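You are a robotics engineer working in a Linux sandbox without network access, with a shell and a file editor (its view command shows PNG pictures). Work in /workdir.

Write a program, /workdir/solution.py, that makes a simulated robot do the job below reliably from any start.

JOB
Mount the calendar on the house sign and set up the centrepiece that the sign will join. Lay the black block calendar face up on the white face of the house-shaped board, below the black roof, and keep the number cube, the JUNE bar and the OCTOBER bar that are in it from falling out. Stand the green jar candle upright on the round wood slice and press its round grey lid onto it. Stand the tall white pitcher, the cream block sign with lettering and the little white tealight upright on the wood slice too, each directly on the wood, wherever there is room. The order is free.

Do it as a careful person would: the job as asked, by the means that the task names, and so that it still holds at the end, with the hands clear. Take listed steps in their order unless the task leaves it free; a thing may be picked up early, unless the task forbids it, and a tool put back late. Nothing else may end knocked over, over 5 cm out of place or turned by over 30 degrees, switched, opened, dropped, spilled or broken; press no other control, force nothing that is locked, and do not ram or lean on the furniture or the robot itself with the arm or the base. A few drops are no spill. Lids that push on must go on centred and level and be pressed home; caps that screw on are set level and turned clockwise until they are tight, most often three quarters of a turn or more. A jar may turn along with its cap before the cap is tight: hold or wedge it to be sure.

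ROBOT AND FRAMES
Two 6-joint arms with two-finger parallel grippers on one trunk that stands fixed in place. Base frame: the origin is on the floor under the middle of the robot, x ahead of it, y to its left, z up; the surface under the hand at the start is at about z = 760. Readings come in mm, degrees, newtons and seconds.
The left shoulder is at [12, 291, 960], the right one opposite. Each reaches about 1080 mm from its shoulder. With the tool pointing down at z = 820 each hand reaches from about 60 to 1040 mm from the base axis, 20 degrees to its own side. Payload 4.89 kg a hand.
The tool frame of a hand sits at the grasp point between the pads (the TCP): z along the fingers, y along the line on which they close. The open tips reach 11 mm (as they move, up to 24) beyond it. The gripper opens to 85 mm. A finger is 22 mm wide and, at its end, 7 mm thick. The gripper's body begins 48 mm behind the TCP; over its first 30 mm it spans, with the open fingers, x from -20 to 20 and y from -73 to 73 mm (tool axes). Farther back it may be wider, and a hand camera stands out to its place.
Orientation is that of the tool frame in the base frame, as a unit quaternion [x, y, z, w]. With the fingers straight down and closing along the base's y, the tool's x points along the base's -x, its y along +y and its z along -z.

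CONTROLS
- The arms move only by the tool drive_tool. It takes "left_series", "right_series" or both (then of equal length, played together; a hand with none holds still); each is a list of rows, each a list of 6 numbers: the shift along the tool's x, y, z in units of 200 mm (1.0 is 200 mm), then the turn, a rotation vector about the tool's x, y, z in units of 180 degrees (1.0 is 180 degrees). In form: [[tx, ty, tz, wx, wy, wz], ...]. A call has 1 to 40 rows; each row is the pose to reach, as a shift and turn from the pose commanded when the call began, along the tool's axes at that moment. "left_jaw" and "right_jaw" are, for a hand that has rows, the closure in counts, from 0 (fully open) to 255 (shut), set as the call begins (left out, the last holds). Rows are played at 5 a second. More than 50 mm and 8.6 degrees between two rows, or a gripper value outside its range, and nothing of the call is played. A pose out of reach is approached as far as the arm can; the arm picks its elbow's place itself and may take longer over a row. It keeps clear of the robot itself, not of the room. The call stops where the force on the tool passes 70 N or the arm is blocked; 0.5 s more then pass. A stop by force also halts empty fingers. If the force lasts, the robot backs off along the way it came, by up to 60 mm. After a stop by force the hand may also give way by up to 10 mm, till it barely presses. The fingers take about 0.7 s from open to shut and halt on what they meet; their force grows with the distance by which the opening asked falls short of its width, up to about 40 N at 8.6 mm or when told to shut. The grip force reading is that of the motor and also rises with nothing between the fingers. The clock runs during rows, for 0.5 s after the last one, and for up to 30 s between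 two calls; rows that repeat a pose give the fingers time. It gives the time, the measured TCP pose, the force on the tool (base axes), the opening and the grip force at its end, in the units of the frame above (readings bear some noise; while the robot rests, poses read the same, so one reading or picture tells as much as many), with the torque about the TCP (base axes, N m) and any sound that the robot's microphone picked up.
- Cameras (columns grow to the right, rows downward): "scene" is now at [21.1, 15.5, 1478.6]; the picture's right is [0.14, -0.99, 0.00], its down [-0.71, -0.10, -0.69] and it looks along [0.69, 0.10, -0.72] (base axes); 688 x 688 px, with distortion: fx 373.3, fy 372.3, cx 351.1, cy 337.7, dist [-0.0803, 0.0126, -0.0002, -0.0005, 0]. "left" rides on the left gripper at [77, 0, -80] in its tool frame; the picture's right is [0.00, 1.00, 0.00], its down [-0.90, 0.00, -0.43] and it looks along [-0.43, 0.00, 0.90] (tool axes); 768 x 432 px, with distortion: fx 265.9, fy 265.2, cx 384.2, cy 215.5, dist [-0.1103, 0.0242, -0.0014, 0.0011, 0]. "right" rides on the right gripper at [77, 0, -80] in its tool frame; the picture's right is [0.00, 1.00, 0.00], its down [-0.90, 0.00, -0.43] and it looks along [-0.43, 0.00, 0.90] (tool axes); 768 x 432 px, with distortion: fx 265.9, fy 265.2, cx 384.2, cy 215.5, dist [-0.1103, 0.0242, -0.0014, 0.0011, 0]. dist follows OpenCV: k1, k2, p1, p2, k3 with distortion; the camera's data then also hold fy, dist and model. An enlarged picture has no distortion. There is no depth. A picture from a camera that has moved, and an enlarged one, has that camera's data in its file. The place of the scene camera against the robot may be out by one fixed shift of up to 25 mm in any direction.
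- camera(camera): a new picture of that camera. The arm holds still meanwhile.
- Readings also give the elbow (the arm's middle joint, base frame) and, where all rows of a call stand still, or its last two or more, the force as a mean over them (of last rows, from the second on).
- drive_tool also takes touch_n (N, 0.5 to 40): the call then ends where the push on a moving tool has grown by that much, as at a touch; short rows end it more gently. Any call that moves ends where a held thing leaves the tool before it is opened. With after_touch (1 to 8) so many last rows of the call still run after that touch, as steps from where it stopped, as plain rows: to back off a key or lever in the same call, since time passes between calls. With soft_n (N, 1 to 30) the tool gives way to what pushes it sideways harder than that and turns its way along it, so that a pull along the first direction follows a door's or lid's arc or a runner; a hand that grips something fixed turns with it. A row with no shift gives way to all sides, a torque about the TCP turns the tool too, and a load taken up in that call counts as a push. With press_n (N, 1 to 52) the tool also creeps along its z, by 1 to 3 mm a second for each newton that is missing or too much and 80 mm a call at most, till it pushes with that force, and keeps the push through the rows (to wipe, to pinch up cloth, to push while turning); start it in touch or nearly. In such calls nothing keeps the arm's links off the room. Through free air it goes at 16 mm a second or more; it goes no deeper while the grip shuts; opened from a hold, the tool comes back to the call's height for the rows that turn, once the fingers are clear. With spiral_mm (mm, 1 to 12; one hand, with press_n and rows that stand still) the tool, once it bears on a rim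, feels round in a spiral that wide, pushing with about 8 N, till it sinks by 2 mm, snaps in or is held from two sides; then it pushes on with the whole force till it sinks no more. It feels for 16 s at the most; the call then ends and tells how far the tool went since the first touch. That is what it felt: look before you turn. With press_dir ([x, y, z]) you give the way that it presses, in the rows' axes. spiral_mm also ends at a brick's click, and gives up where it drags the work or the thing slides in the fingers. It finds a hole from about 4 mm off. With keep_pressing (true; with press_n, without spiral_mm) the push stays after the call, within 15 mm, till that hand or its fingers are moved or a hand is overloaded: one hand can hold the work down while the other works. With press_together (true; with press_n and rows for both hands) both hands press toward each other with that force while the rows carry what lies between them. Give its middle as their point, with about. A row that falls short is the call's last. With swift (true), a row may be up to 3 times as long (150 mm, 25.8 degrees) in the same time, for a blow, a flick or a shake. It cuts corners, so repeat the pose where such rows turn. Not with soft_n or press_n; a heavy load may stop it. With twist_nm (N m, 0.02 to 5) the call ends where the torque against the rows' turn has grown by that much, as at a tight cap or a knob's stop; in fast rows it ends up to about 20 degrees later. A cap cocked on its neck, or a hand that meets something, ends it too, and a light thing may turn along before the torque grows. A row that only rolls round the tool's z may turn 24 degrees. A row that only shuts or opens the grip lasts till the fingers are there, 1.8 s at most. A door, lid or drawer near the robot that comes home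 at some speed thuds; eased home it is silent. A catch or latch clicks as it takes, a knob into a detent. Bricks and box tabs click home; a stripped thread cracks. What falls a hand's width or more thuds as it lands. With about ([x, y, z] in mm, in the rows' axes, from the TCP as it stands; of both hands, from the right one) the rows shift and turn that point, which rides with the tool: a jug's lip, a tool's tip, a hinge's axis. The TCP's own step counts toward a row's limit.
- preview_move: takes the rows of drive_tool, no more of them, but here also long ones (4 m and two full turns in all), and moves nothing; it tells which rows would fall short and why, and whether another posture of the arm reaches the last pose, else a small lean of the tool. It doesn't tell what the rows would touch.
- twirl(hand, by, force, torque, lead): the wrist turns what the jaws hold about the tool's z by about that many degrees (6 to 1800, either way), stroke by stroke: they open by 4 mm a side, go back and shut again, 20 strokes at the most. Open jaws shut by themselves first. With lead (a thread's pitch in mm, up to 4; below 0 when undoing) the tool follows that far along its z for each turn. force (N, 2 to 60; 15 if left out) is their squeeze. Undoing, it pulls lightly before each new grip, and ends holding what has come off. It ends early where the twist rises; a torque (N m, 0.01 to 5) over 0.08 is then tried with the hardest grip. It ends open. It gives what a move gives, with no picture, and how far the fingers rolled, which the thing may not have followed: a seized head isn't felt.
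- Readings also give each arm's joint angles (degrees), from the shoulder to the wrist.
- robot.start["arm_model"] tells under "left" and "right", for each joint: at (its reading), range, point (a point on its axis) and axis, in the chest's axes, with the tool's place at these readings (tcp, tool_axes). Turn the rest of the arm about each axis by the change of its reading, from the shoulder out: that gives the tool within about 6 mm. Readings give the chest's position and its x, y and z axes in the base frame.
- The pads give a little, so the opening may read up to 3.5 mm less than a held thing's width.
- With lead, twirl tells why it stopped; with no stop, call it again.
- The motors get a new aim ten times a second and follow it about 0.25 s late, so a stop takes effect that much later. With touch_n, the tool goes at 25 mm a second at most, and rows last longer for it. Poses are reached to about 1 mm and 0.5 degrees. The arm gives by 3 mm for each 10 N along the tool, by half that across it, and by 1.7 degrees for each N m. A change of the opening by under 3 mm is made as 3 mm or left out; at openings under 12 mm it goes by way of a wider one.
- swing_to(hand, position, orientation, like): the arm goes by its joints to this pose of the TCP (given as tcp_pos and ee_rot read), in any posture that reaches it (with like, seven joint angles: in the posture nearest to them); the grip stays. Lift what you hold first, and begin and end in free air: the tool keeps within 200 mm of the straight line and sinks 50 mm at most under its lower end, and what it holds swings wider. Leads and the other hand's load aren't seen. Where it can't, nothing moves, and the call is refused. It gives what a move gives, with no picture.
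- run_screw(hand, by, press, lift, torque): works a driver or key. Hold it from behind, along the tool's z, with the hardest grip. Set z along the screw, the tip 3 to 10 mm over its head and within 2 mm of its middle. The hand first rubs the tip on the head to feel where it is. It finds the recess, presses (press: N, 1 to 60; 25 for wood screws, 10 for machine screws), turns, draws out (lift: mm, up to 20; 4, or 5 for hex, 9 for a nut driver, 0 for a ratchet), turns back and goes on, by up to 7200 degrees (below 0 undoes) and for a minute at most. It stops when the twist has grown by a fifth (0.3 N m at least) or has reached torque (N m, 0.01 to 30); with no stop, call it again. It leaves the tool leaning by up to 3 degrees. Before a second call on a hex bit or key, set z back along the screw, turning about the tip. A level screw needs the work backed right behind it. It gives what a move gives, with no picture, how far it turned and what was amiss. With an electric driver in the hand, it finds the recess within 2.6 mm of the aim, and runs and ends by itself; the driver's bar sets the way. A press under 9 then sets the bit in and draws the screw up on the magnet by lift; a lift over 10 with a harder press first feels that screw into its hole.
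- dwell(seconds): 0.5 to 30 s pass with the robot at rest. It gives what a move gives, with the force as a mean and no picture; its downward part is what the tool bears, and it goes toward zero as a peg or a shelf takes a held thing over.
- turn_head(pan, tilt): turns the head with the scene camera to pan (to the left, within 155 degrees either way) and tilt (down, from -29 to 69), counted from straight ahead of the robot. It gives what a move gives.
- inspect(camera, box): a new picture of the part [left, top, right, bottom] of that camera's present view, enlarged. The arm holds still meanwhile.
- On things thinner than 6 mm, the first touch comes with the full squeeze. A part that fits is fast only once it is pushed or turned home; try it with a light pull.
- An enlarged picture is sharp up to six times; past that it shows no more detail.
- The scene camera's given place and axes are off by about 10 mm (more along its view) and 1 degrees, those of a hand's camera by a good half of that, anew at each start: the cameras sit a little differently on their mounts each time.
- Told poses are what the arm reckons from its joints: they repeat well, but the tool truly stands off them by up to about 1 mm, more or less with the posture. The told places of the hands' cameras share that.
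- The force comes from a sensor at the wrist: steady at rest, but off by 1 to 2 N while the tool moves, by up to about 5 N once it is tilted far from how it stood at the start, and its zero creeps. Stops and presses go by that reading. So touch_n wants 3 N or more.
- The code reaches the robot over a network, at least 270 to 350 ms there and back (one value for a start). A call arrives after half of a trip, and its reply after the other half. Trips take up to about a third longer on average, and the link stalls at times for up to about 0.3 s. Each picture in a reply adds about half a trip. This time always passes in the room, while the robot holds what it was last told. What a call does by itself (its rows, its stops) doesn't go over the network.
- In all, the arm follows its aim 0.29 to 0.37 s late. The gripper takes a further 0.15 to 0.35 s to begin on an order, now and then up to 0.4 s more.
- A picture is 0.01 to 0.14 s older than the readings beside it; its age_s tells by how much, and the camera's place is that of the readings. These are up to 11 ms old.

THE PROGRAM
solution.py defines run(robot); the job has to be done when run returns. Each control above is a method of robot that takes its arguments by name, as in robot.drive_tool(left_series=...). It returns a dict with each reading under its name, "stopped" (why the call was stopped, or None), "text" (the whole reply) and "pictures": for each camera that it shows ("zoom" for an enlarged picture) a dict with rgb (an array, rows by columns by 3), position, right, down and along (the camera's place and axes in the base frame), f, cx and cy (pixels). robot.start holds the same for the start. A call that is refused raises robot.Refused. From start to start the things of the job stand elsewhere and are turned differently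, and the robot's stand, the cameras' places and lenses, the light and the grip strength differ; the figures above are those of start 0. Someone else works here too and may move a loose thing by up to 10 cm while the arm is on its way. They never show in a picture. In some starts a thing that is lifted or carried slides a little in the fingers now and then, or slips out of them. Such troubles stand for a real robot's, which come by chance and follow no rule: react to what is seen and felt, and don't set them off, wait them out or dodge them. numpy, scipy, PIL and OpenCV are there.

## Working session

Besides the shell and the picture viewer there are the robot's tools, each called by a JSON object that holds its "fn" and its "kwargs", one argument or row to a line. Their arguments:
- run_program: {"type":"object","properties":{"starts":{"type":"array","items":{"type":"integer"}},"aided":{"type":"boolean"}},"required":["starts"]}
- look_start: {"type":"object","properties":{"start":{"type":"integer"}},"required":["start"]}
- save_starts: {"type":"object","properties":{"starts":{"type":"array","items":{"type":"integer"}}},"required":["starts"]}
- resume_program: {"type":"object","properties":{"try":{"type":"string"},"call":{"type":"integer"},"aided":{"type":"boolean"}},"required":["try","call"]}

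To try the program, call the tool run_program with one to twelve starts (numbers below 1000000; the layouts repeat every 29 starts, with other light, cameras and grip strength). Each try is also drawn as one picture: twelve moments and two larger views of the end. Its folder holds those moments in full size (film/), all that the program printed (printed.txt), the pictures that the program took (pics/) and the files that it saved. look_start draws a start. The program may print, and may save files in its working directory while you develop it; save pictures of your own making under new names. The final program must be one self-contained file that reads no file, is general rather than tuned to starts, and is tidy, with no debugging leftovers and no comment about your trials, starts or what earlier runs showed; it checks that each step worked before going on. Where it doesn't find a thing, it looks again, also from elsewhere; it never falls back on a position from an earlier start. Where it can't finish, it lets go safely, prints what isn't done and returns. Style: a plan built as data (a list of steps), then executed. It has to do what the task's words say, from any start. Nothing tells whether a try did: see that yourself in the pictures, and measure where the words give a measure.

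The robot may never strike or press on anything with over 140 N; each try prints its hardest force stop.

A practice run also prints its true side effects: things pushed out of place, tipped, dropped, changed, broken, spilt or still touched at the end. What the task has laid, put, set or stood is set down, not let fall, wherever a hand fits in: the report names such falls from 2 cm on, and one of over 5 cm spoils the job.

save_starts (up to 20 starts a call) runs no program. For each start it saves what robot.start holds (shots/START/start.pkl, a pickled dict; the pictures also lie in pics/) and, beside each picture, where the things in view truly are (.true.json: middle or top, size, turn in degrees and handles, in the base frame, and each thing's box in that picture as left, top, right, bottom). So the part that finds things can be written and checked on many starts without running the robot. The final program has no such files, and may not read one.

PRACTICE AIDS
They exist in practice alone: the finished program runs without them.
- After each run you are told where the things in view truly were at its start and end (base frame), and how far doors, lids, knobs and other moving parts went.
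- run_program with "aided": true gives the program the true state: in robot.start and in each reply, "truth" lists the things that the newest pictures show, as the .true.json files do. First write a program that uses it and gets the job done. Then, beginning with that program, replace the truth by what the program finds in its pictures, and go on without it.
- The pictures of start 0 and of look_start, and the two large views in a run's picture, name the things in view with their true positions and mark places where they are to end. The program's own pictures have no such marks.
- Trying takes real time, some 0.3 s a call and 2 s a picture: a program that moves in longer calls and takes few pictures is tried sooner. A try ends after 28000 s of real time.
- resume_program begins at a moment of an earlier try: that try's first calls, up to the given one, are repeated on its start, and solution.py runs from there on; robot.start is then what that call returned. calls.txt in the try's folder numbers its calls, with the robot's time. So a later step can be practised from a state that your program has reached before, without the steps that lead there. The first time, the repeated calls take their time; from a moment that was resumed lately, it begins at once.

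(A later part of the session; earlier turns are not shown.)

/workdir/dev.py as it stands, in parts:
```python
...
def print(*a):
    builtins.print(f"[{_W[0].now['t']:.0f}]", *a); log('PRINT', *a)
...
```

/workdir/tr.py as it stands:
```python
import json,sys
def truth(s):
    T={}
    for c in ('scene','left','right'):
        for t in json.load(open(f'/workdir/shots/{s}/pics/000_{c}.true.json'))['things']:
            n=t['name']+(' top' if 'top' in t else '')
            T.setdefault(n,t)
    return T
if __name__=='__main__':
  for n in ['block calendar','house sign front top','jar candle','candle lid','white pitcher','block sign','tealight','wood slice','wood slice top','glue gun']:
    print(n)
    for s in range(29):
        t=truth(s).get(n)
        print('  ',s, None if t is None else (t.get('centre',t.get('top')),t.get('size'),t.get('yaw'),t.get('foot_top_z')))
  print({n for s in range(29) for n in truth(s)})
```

View /tmp/m050.png

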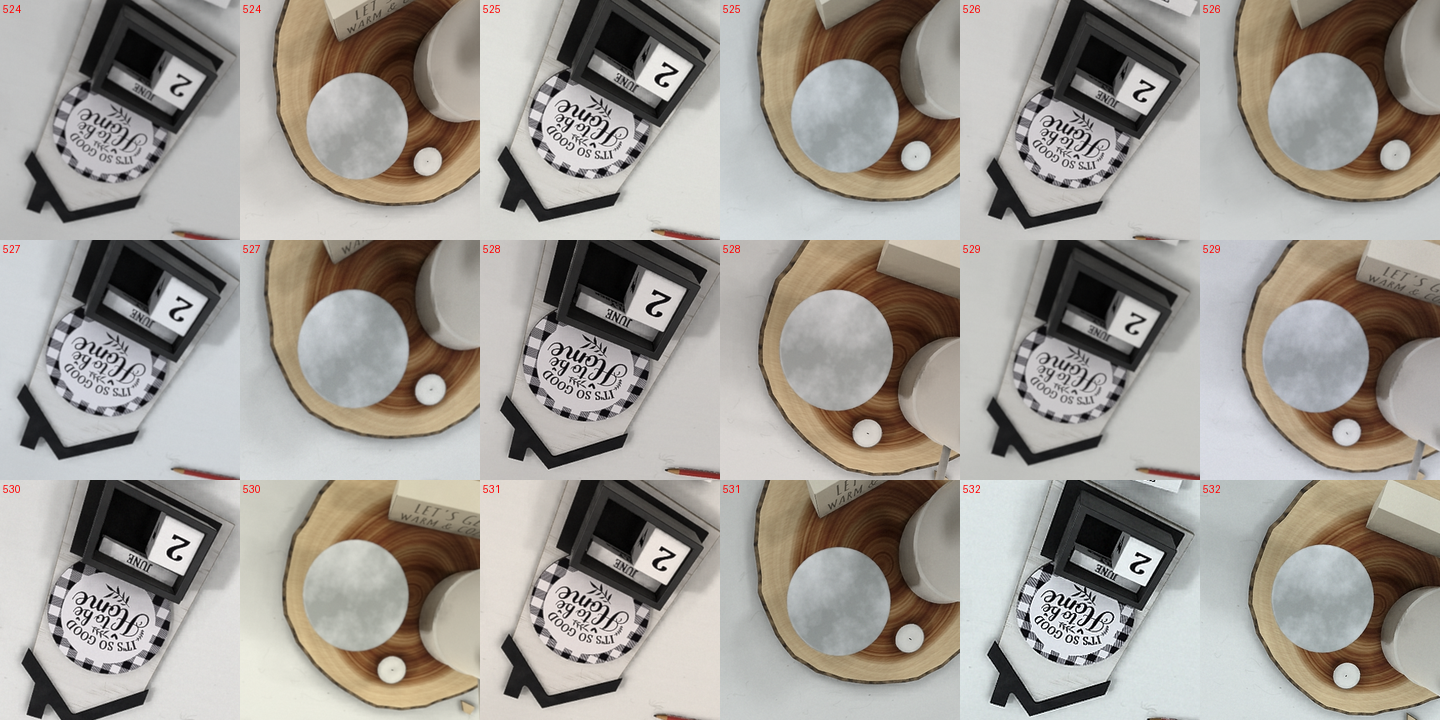

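View /tmp/m051.png

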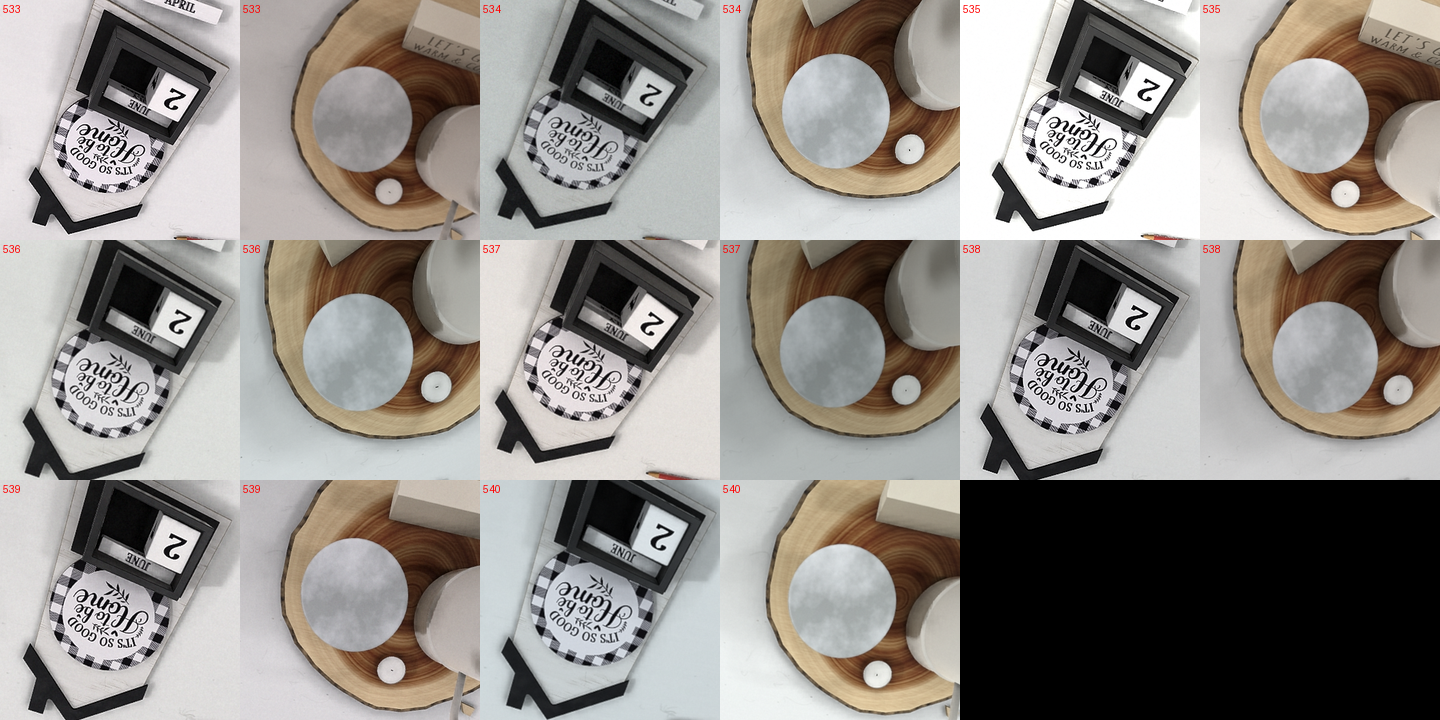

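```bash
cd /workdir && grep -nE "open\(|pickle|imwrite|imread|truth|np\.load|np\.save|os\.|TODO|debug" solution.py; echo "grep rc $?"; python -c "import ast;ast.parse(open('solution.py').read());print('parses')"; cat ends.py; ls; ls -d */049* */050* */051* 2>/dev/null | head -40
```

```text
grep rc 1
parses
"""ends.py PREFIX: the last close-ups of the calendar and of the jar in each run -> /tmp/m.png"""
import sys,glob,json,numpy as np
from PIL import Image,ImageDraw
STAND={}
from tr import truth
tiles=[]
for d in sorted(glob.glob(f'/workdir/runs/{sys.argv[1]}*')):
    s=int(d.split('start')[-1]); c=np.array(truth(s%29)['wood slice top']['top'],float)
    for target,half in ((c+[348,-109,-10],100),(c+[22,-75,95],115)):
        for f in sorted(glob.glob(d+'/pics/*_zoom.json'))[::-1]:
            j=json.load(open(f)); v=target-j['position']; z=v@j['along']; im=Image.open(f[:-4]+'png')
            x,y=j['cx']+j['f']*(v@j['right'])/z, j['cy']+j['f']*(v@j['down'])/z
            if 0<z<(460 if half==100 else 340) and abs(x-im.width/2)<45 and abs(y-im.height/2)<45:
                r=half*j['f']/z; t=im.crop((x-r,y-r,x+r,y+r)).resize((240,240),Image.LANCZOS); ImageDraw.Draw(t).text((3,3),str(s),fill=(255,0,0)); tiles.append(t); break
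        else: tiles.append(Image.new('RGB',(240,240)))
m=Image.new('RGB',(240*6,240*((len(tiles)+5)//6)))
for n,t in enumerate(tiles): m.paste(t,(240*(n%6),240*(n//6)))
m.save('/tmp/m.png')
D.pkl
__pycache__
audit.pkl
audit.py
audit_data.py
build.sh
cand.py
collect.py.txt
dat.py
dev.py
ends.py
exp1.py
exp2.py
exp3.py
exp4.py
exp5.py
exp6.py
exp_head.py
exp_state.py
final_a.py
final_b.py
final_c.py
final_d.py
fuzz.py
grid.py
lg.sh
lib.py
mont.py
odd.py
old
p1_geometry.py
p2_things.py
p3_vision.py
p4_motion.py
p5_finding.py
p6_handling.py
p7_plan.py
pics
pics.py
plan_sim.py
replay.py
runpics.py
runs
shots
sol_v1_dev.py
solution.py
start0
tr.py
vis.py
runs/049_start512
runs/049_start513
runs/049_start514
runs/049_start515
runs/049_start516
runs/049_start517
runs/049_start518
runs/049_start519
runs/049_start520
runs/049_start521
runs/049_start522
runs/049_start523
runs/050_start524
runs/050_start525
runs/050_start526
runs/050_start527
runs/050_start528
runs/050_start529
runs/050_start530
runs/050_start531
runs/050_start532
runs/051_start533
runs/051_start534
runs/051_start535
runs/051_start536
runs/051_start537
runs/051_start538
runs/051_start539
runs/051_start540
```

```bash
cd /workdir && ls runs/049_start516 runs/049_start516/film | head -50; grep -rIl -i "october" runs/049_start516 runs/051_start537 | head; echo ---; echo ---; cat runs/049_start513/printed.txt | head -60
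```

```text
runs/049_start516:
calls.txt
film
film.png
pics
printed.txt
solution.py

runs/049_start516/film:
00_0s.png
01_25s.png
02_57s.png
03_92s.png
04_126s.png
05_159s.png
06_213s.png
07_272s.png
08_346s.png
09_446s.png
10_558s.png
11_663s.png
---
---
stand the jar candle on the wood slice: the fingers closed to 0 mm, not on the jar
All done.
```

```bash
cd /workdir && cat tr.py; python - <<'E'
from tr import truth
t=truth(0)
for k,v in t.items(): print(k,v)
E
```

```text
import json,sys
def truth(s):
    T={}
    for c in ('scene','left','right'):
        for t in json.load(open(f'/workdir/shots/{s}/pics/000_{c}.true.json'))['things']:
            n=t['name']+(' top' if 'top' in t else '')
            T.setdefault(n,t)
    return T
if __name__=='__main__':
  for n in ['block calendar','house sign front top','jar candle','candle lid','white pitcher','block sign','tealight','wood slice','wood slice top','glue gun']:
    print(n)
    for s in range(29):
        t=truth(s).get(n)
        print('  ',s, None if t is None else (t.get('centre',t.get('top')),t.get('size'),t.get('yaw'),t.get('foot_top_z')))
  print({n for s in range(29) for n in truth(s)})
block calendar {'name': 'block calendar', 'centre': [954.0, 70.0, 777.0], 'size': [105.0, 152.0, 34.0], 'yaw': -145.0, 'tilt': 0, 'foot_top_z': [760.0, 793.0], 'box': [344, 270, 398, 299]}
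house sign front top {'name': 'house sign front', 'top': [965.0, -137.0, 765.0], 'size': [112.0, 156.0], 'yaw': -102.0}
jar candle {'name': 'jar candle', 'centre': [650.0, -290.0, 804.0], 'size': [100.0, 100.0, 88.0], 'yaw': -90.0, 'tilt': 0, 'foot_top_z': [760.0, 848.0], 'box': [492, 331, 547, 389]}
wood slice top {'name': 'wood slice', 'top': [620.0, -30.0, 785.0], 'size': [230.0, 230.0], 'yaw': -90.0}
white pitcher {'name': 'white pitcher', 'centre': [559.0, 436.0, 890.0], 'size': [124.0, 166.0, 260.0], 'yaw': -20.0, 'tilt': 0, 'foot_top_z': [760.0, 1020.0], 'box': [149, 273, 239, 395]}
block sign {'name': 'block sign', 'centre': [634.0, -417.0, 797.0], 'size': [125.0, 25.0, 75.0], 'yaw': 149.0, 'tilt': 0, 'foot_top_z': [760.0, 835.0], 'box': [554, 344, 592, 402]}
tealight {'name': 'tealight', 'centre': [739.0, -255.0, 768.0], 'size': [38.0, 38.0, 17.0], 'yaw': 113.0, 'tilt': 0, 'foot_top_z': [760.0, 777.0], 'box': [486, 335, 502, 350]}
glue gun trigger {'name': 'glue gun trigger', 'centre': [865.0, -428.0, 776.0], 'handles': [[855.0, -436.0, 776.0]], 'moves': 'turns', 'axis': [0.0, 0.0, -1.0], 'pivot': [899.0, -422.0, 776.0], 'now': -0.0, 'shut_open': [0.0, 17.0], 'box': [546, 304, 561, 324]}
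glue gun {'name': 'glue gun', 'centre': [863.0, -439.0, 776.0], 'size': [184.0, 177.0, 32.0], 'yaw': -67.0, 'tilt': 0, 'foot_top_z': [760.0, 792.0], 'handles': [[828.0, -404.0, 776.0]], 'box': [510, 290, 566, 341]}
candle lid {'name': 'candle lid', 'centre': [510.0, -290.0, 767.0], 'size': [102.0, 102.0, 14.0], 'yaw': -90.0, 'tilt': 0, 'foot_top_z': [760.0, 774.0], 'box': [499, 400, 550, 444]}
loaded glue stick {'name': 'loaded glue stick', 'centre': [884.0, -312.0, 776.0], 'moves': 'slides', 'axis': [0.39, -0.92, 0.0], 'now': 0.0, 'shut_open': [0.0, 126.0], 'box': [492, 301, 515, 310]}
wood slice {'name': 'wood slice', 'centre': [623.0, -30.0, 772.0], 'size': [342.0, 327.0, 25.0], 'yaw': -90.0, 'tilt': 0, 'foot_top_z': [760.0, 785.0], 'box': [330, 316, 478, 430]}
glue gun cord {'name': 'glue gun cord', 'centre': [785.0, -609.0, 768.0], 'corners': [[880.0, -765.0, 814.0], [762.0, -425.0, 776.0], [731.0, -450.0, 768.0], [731.0, -710.0, 763.0]], 'top_z': 816.0, 'box': [558, 308, 677, 366]}
wood offcut {'name': 'wood offcut', 'centre': [769.0, 91.0, 764.0], 'size': [24.0, 14.0, 8.0], 'yaw': -105.0, 'tilt': 0, 'foot_top_z': [760.0, 768.0], 'box': [355, 319, 363, 327]}
drip tile {'name': 'drip tile', 'centre': [959.0, -502.0, 762.0], 'size': [52.0, 52.0, 4.0], 'yaw': -67.0, 'tilt': 0, 'foot_top_z': [760.0, 764.0], 'box': [558, 292, 576, 305]}
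```

View /workdir/runs/049_start516/film.png

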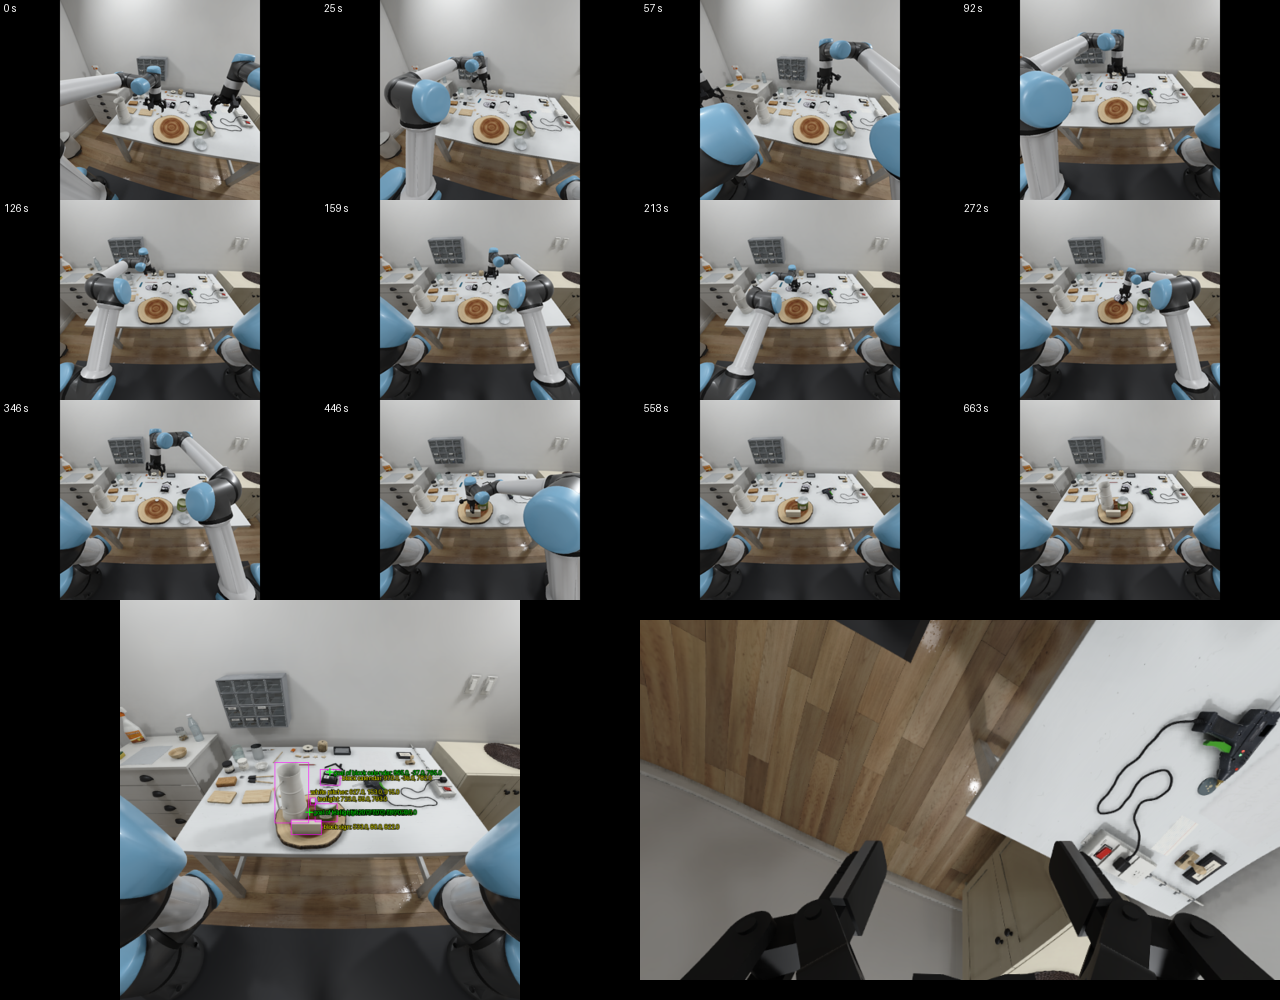

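View /workdir/runs/051_start537/film.png

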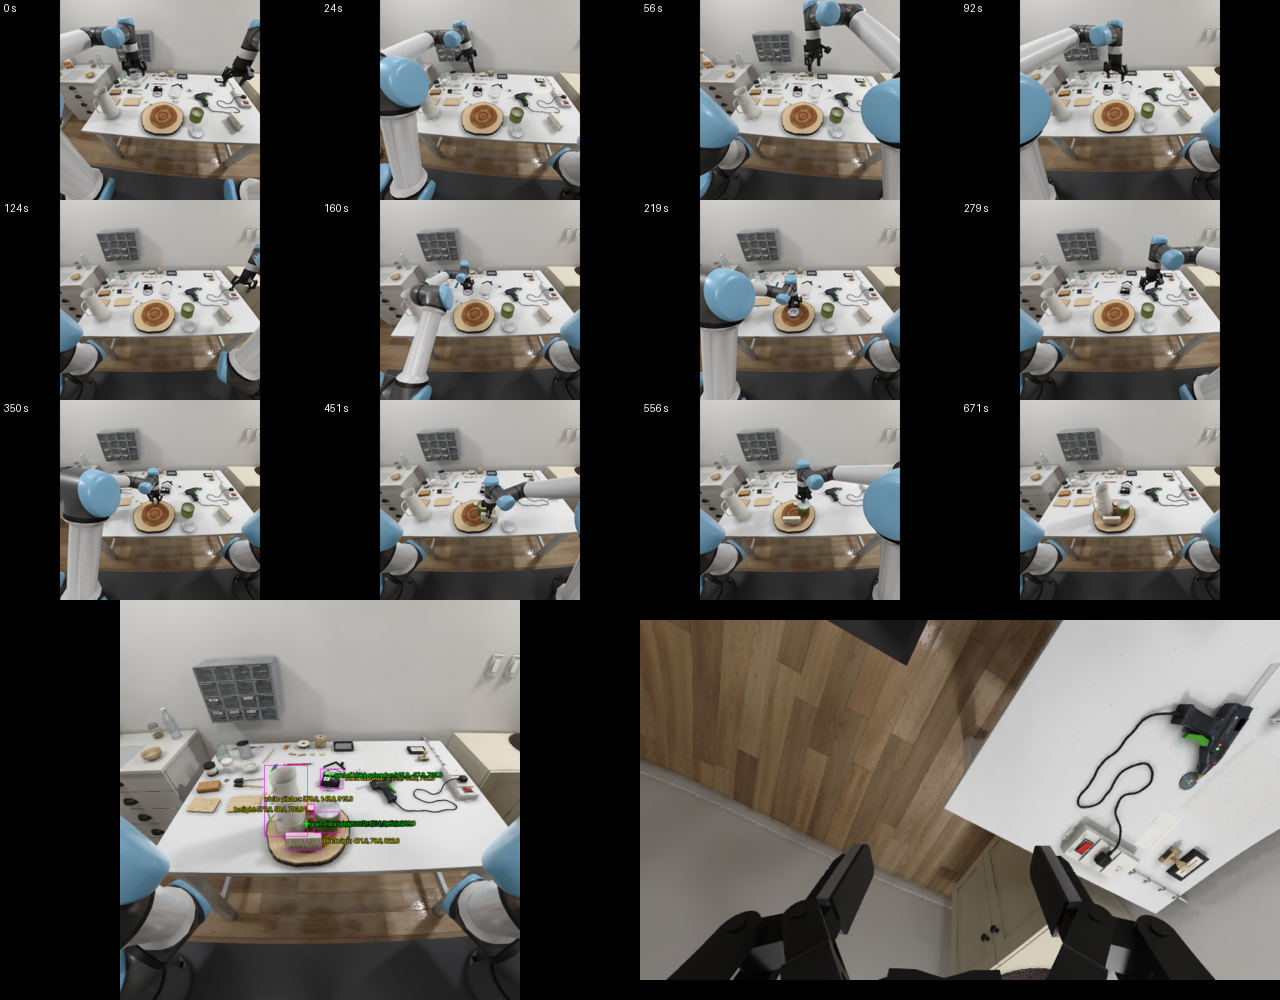

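```bash
cd /workdir && for d in runs/049_* runs/050_* runs/051_*; do cmp -s $d/solution.py solution.py || echo "DIFFERENT $d"; echo "$(basename $d): $(tr '\n' '|' < $d/printed.txt)"; done
```

```text
049_start512: All done.|
049_start513: stand the jar candle on the wood slice: the fingers closed to 0 mm, not on the jar|All done.|
049_start514: All done.|
049_start515: All done.|
049_start516: lay the calendar on the house sign: the calendar has slipped|All done.|
049_start517: All done.|
049_start518: All done.|
049_start519: All done.|
049_start520: All done.|
049_start521: All done.|
049_start522: stand the pitcher on the wood slice: the pitcher has slipped|All done.|
049_start523: All done.|
050_start524: stand the pitcher on the wood slice: the pitcher does not come up with the hand|All done.|
050_start525: All done.|
050_start526: All done.|
050_start527: All done.|
050_start528: All done.|
050_start529: All done.|
050_start530: All done.|
050_start531: All done.|
050_start532: All done.|
051_start533: All done.|
051_start534: All done.|
051_start535: All done.|
051_start536: All done.|
051_start537: lay the calendar on the house sign: the calendar has slipped|All done.|
051_start538: All done.|
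051_start539: All done.|
051_start540: All done.|
```

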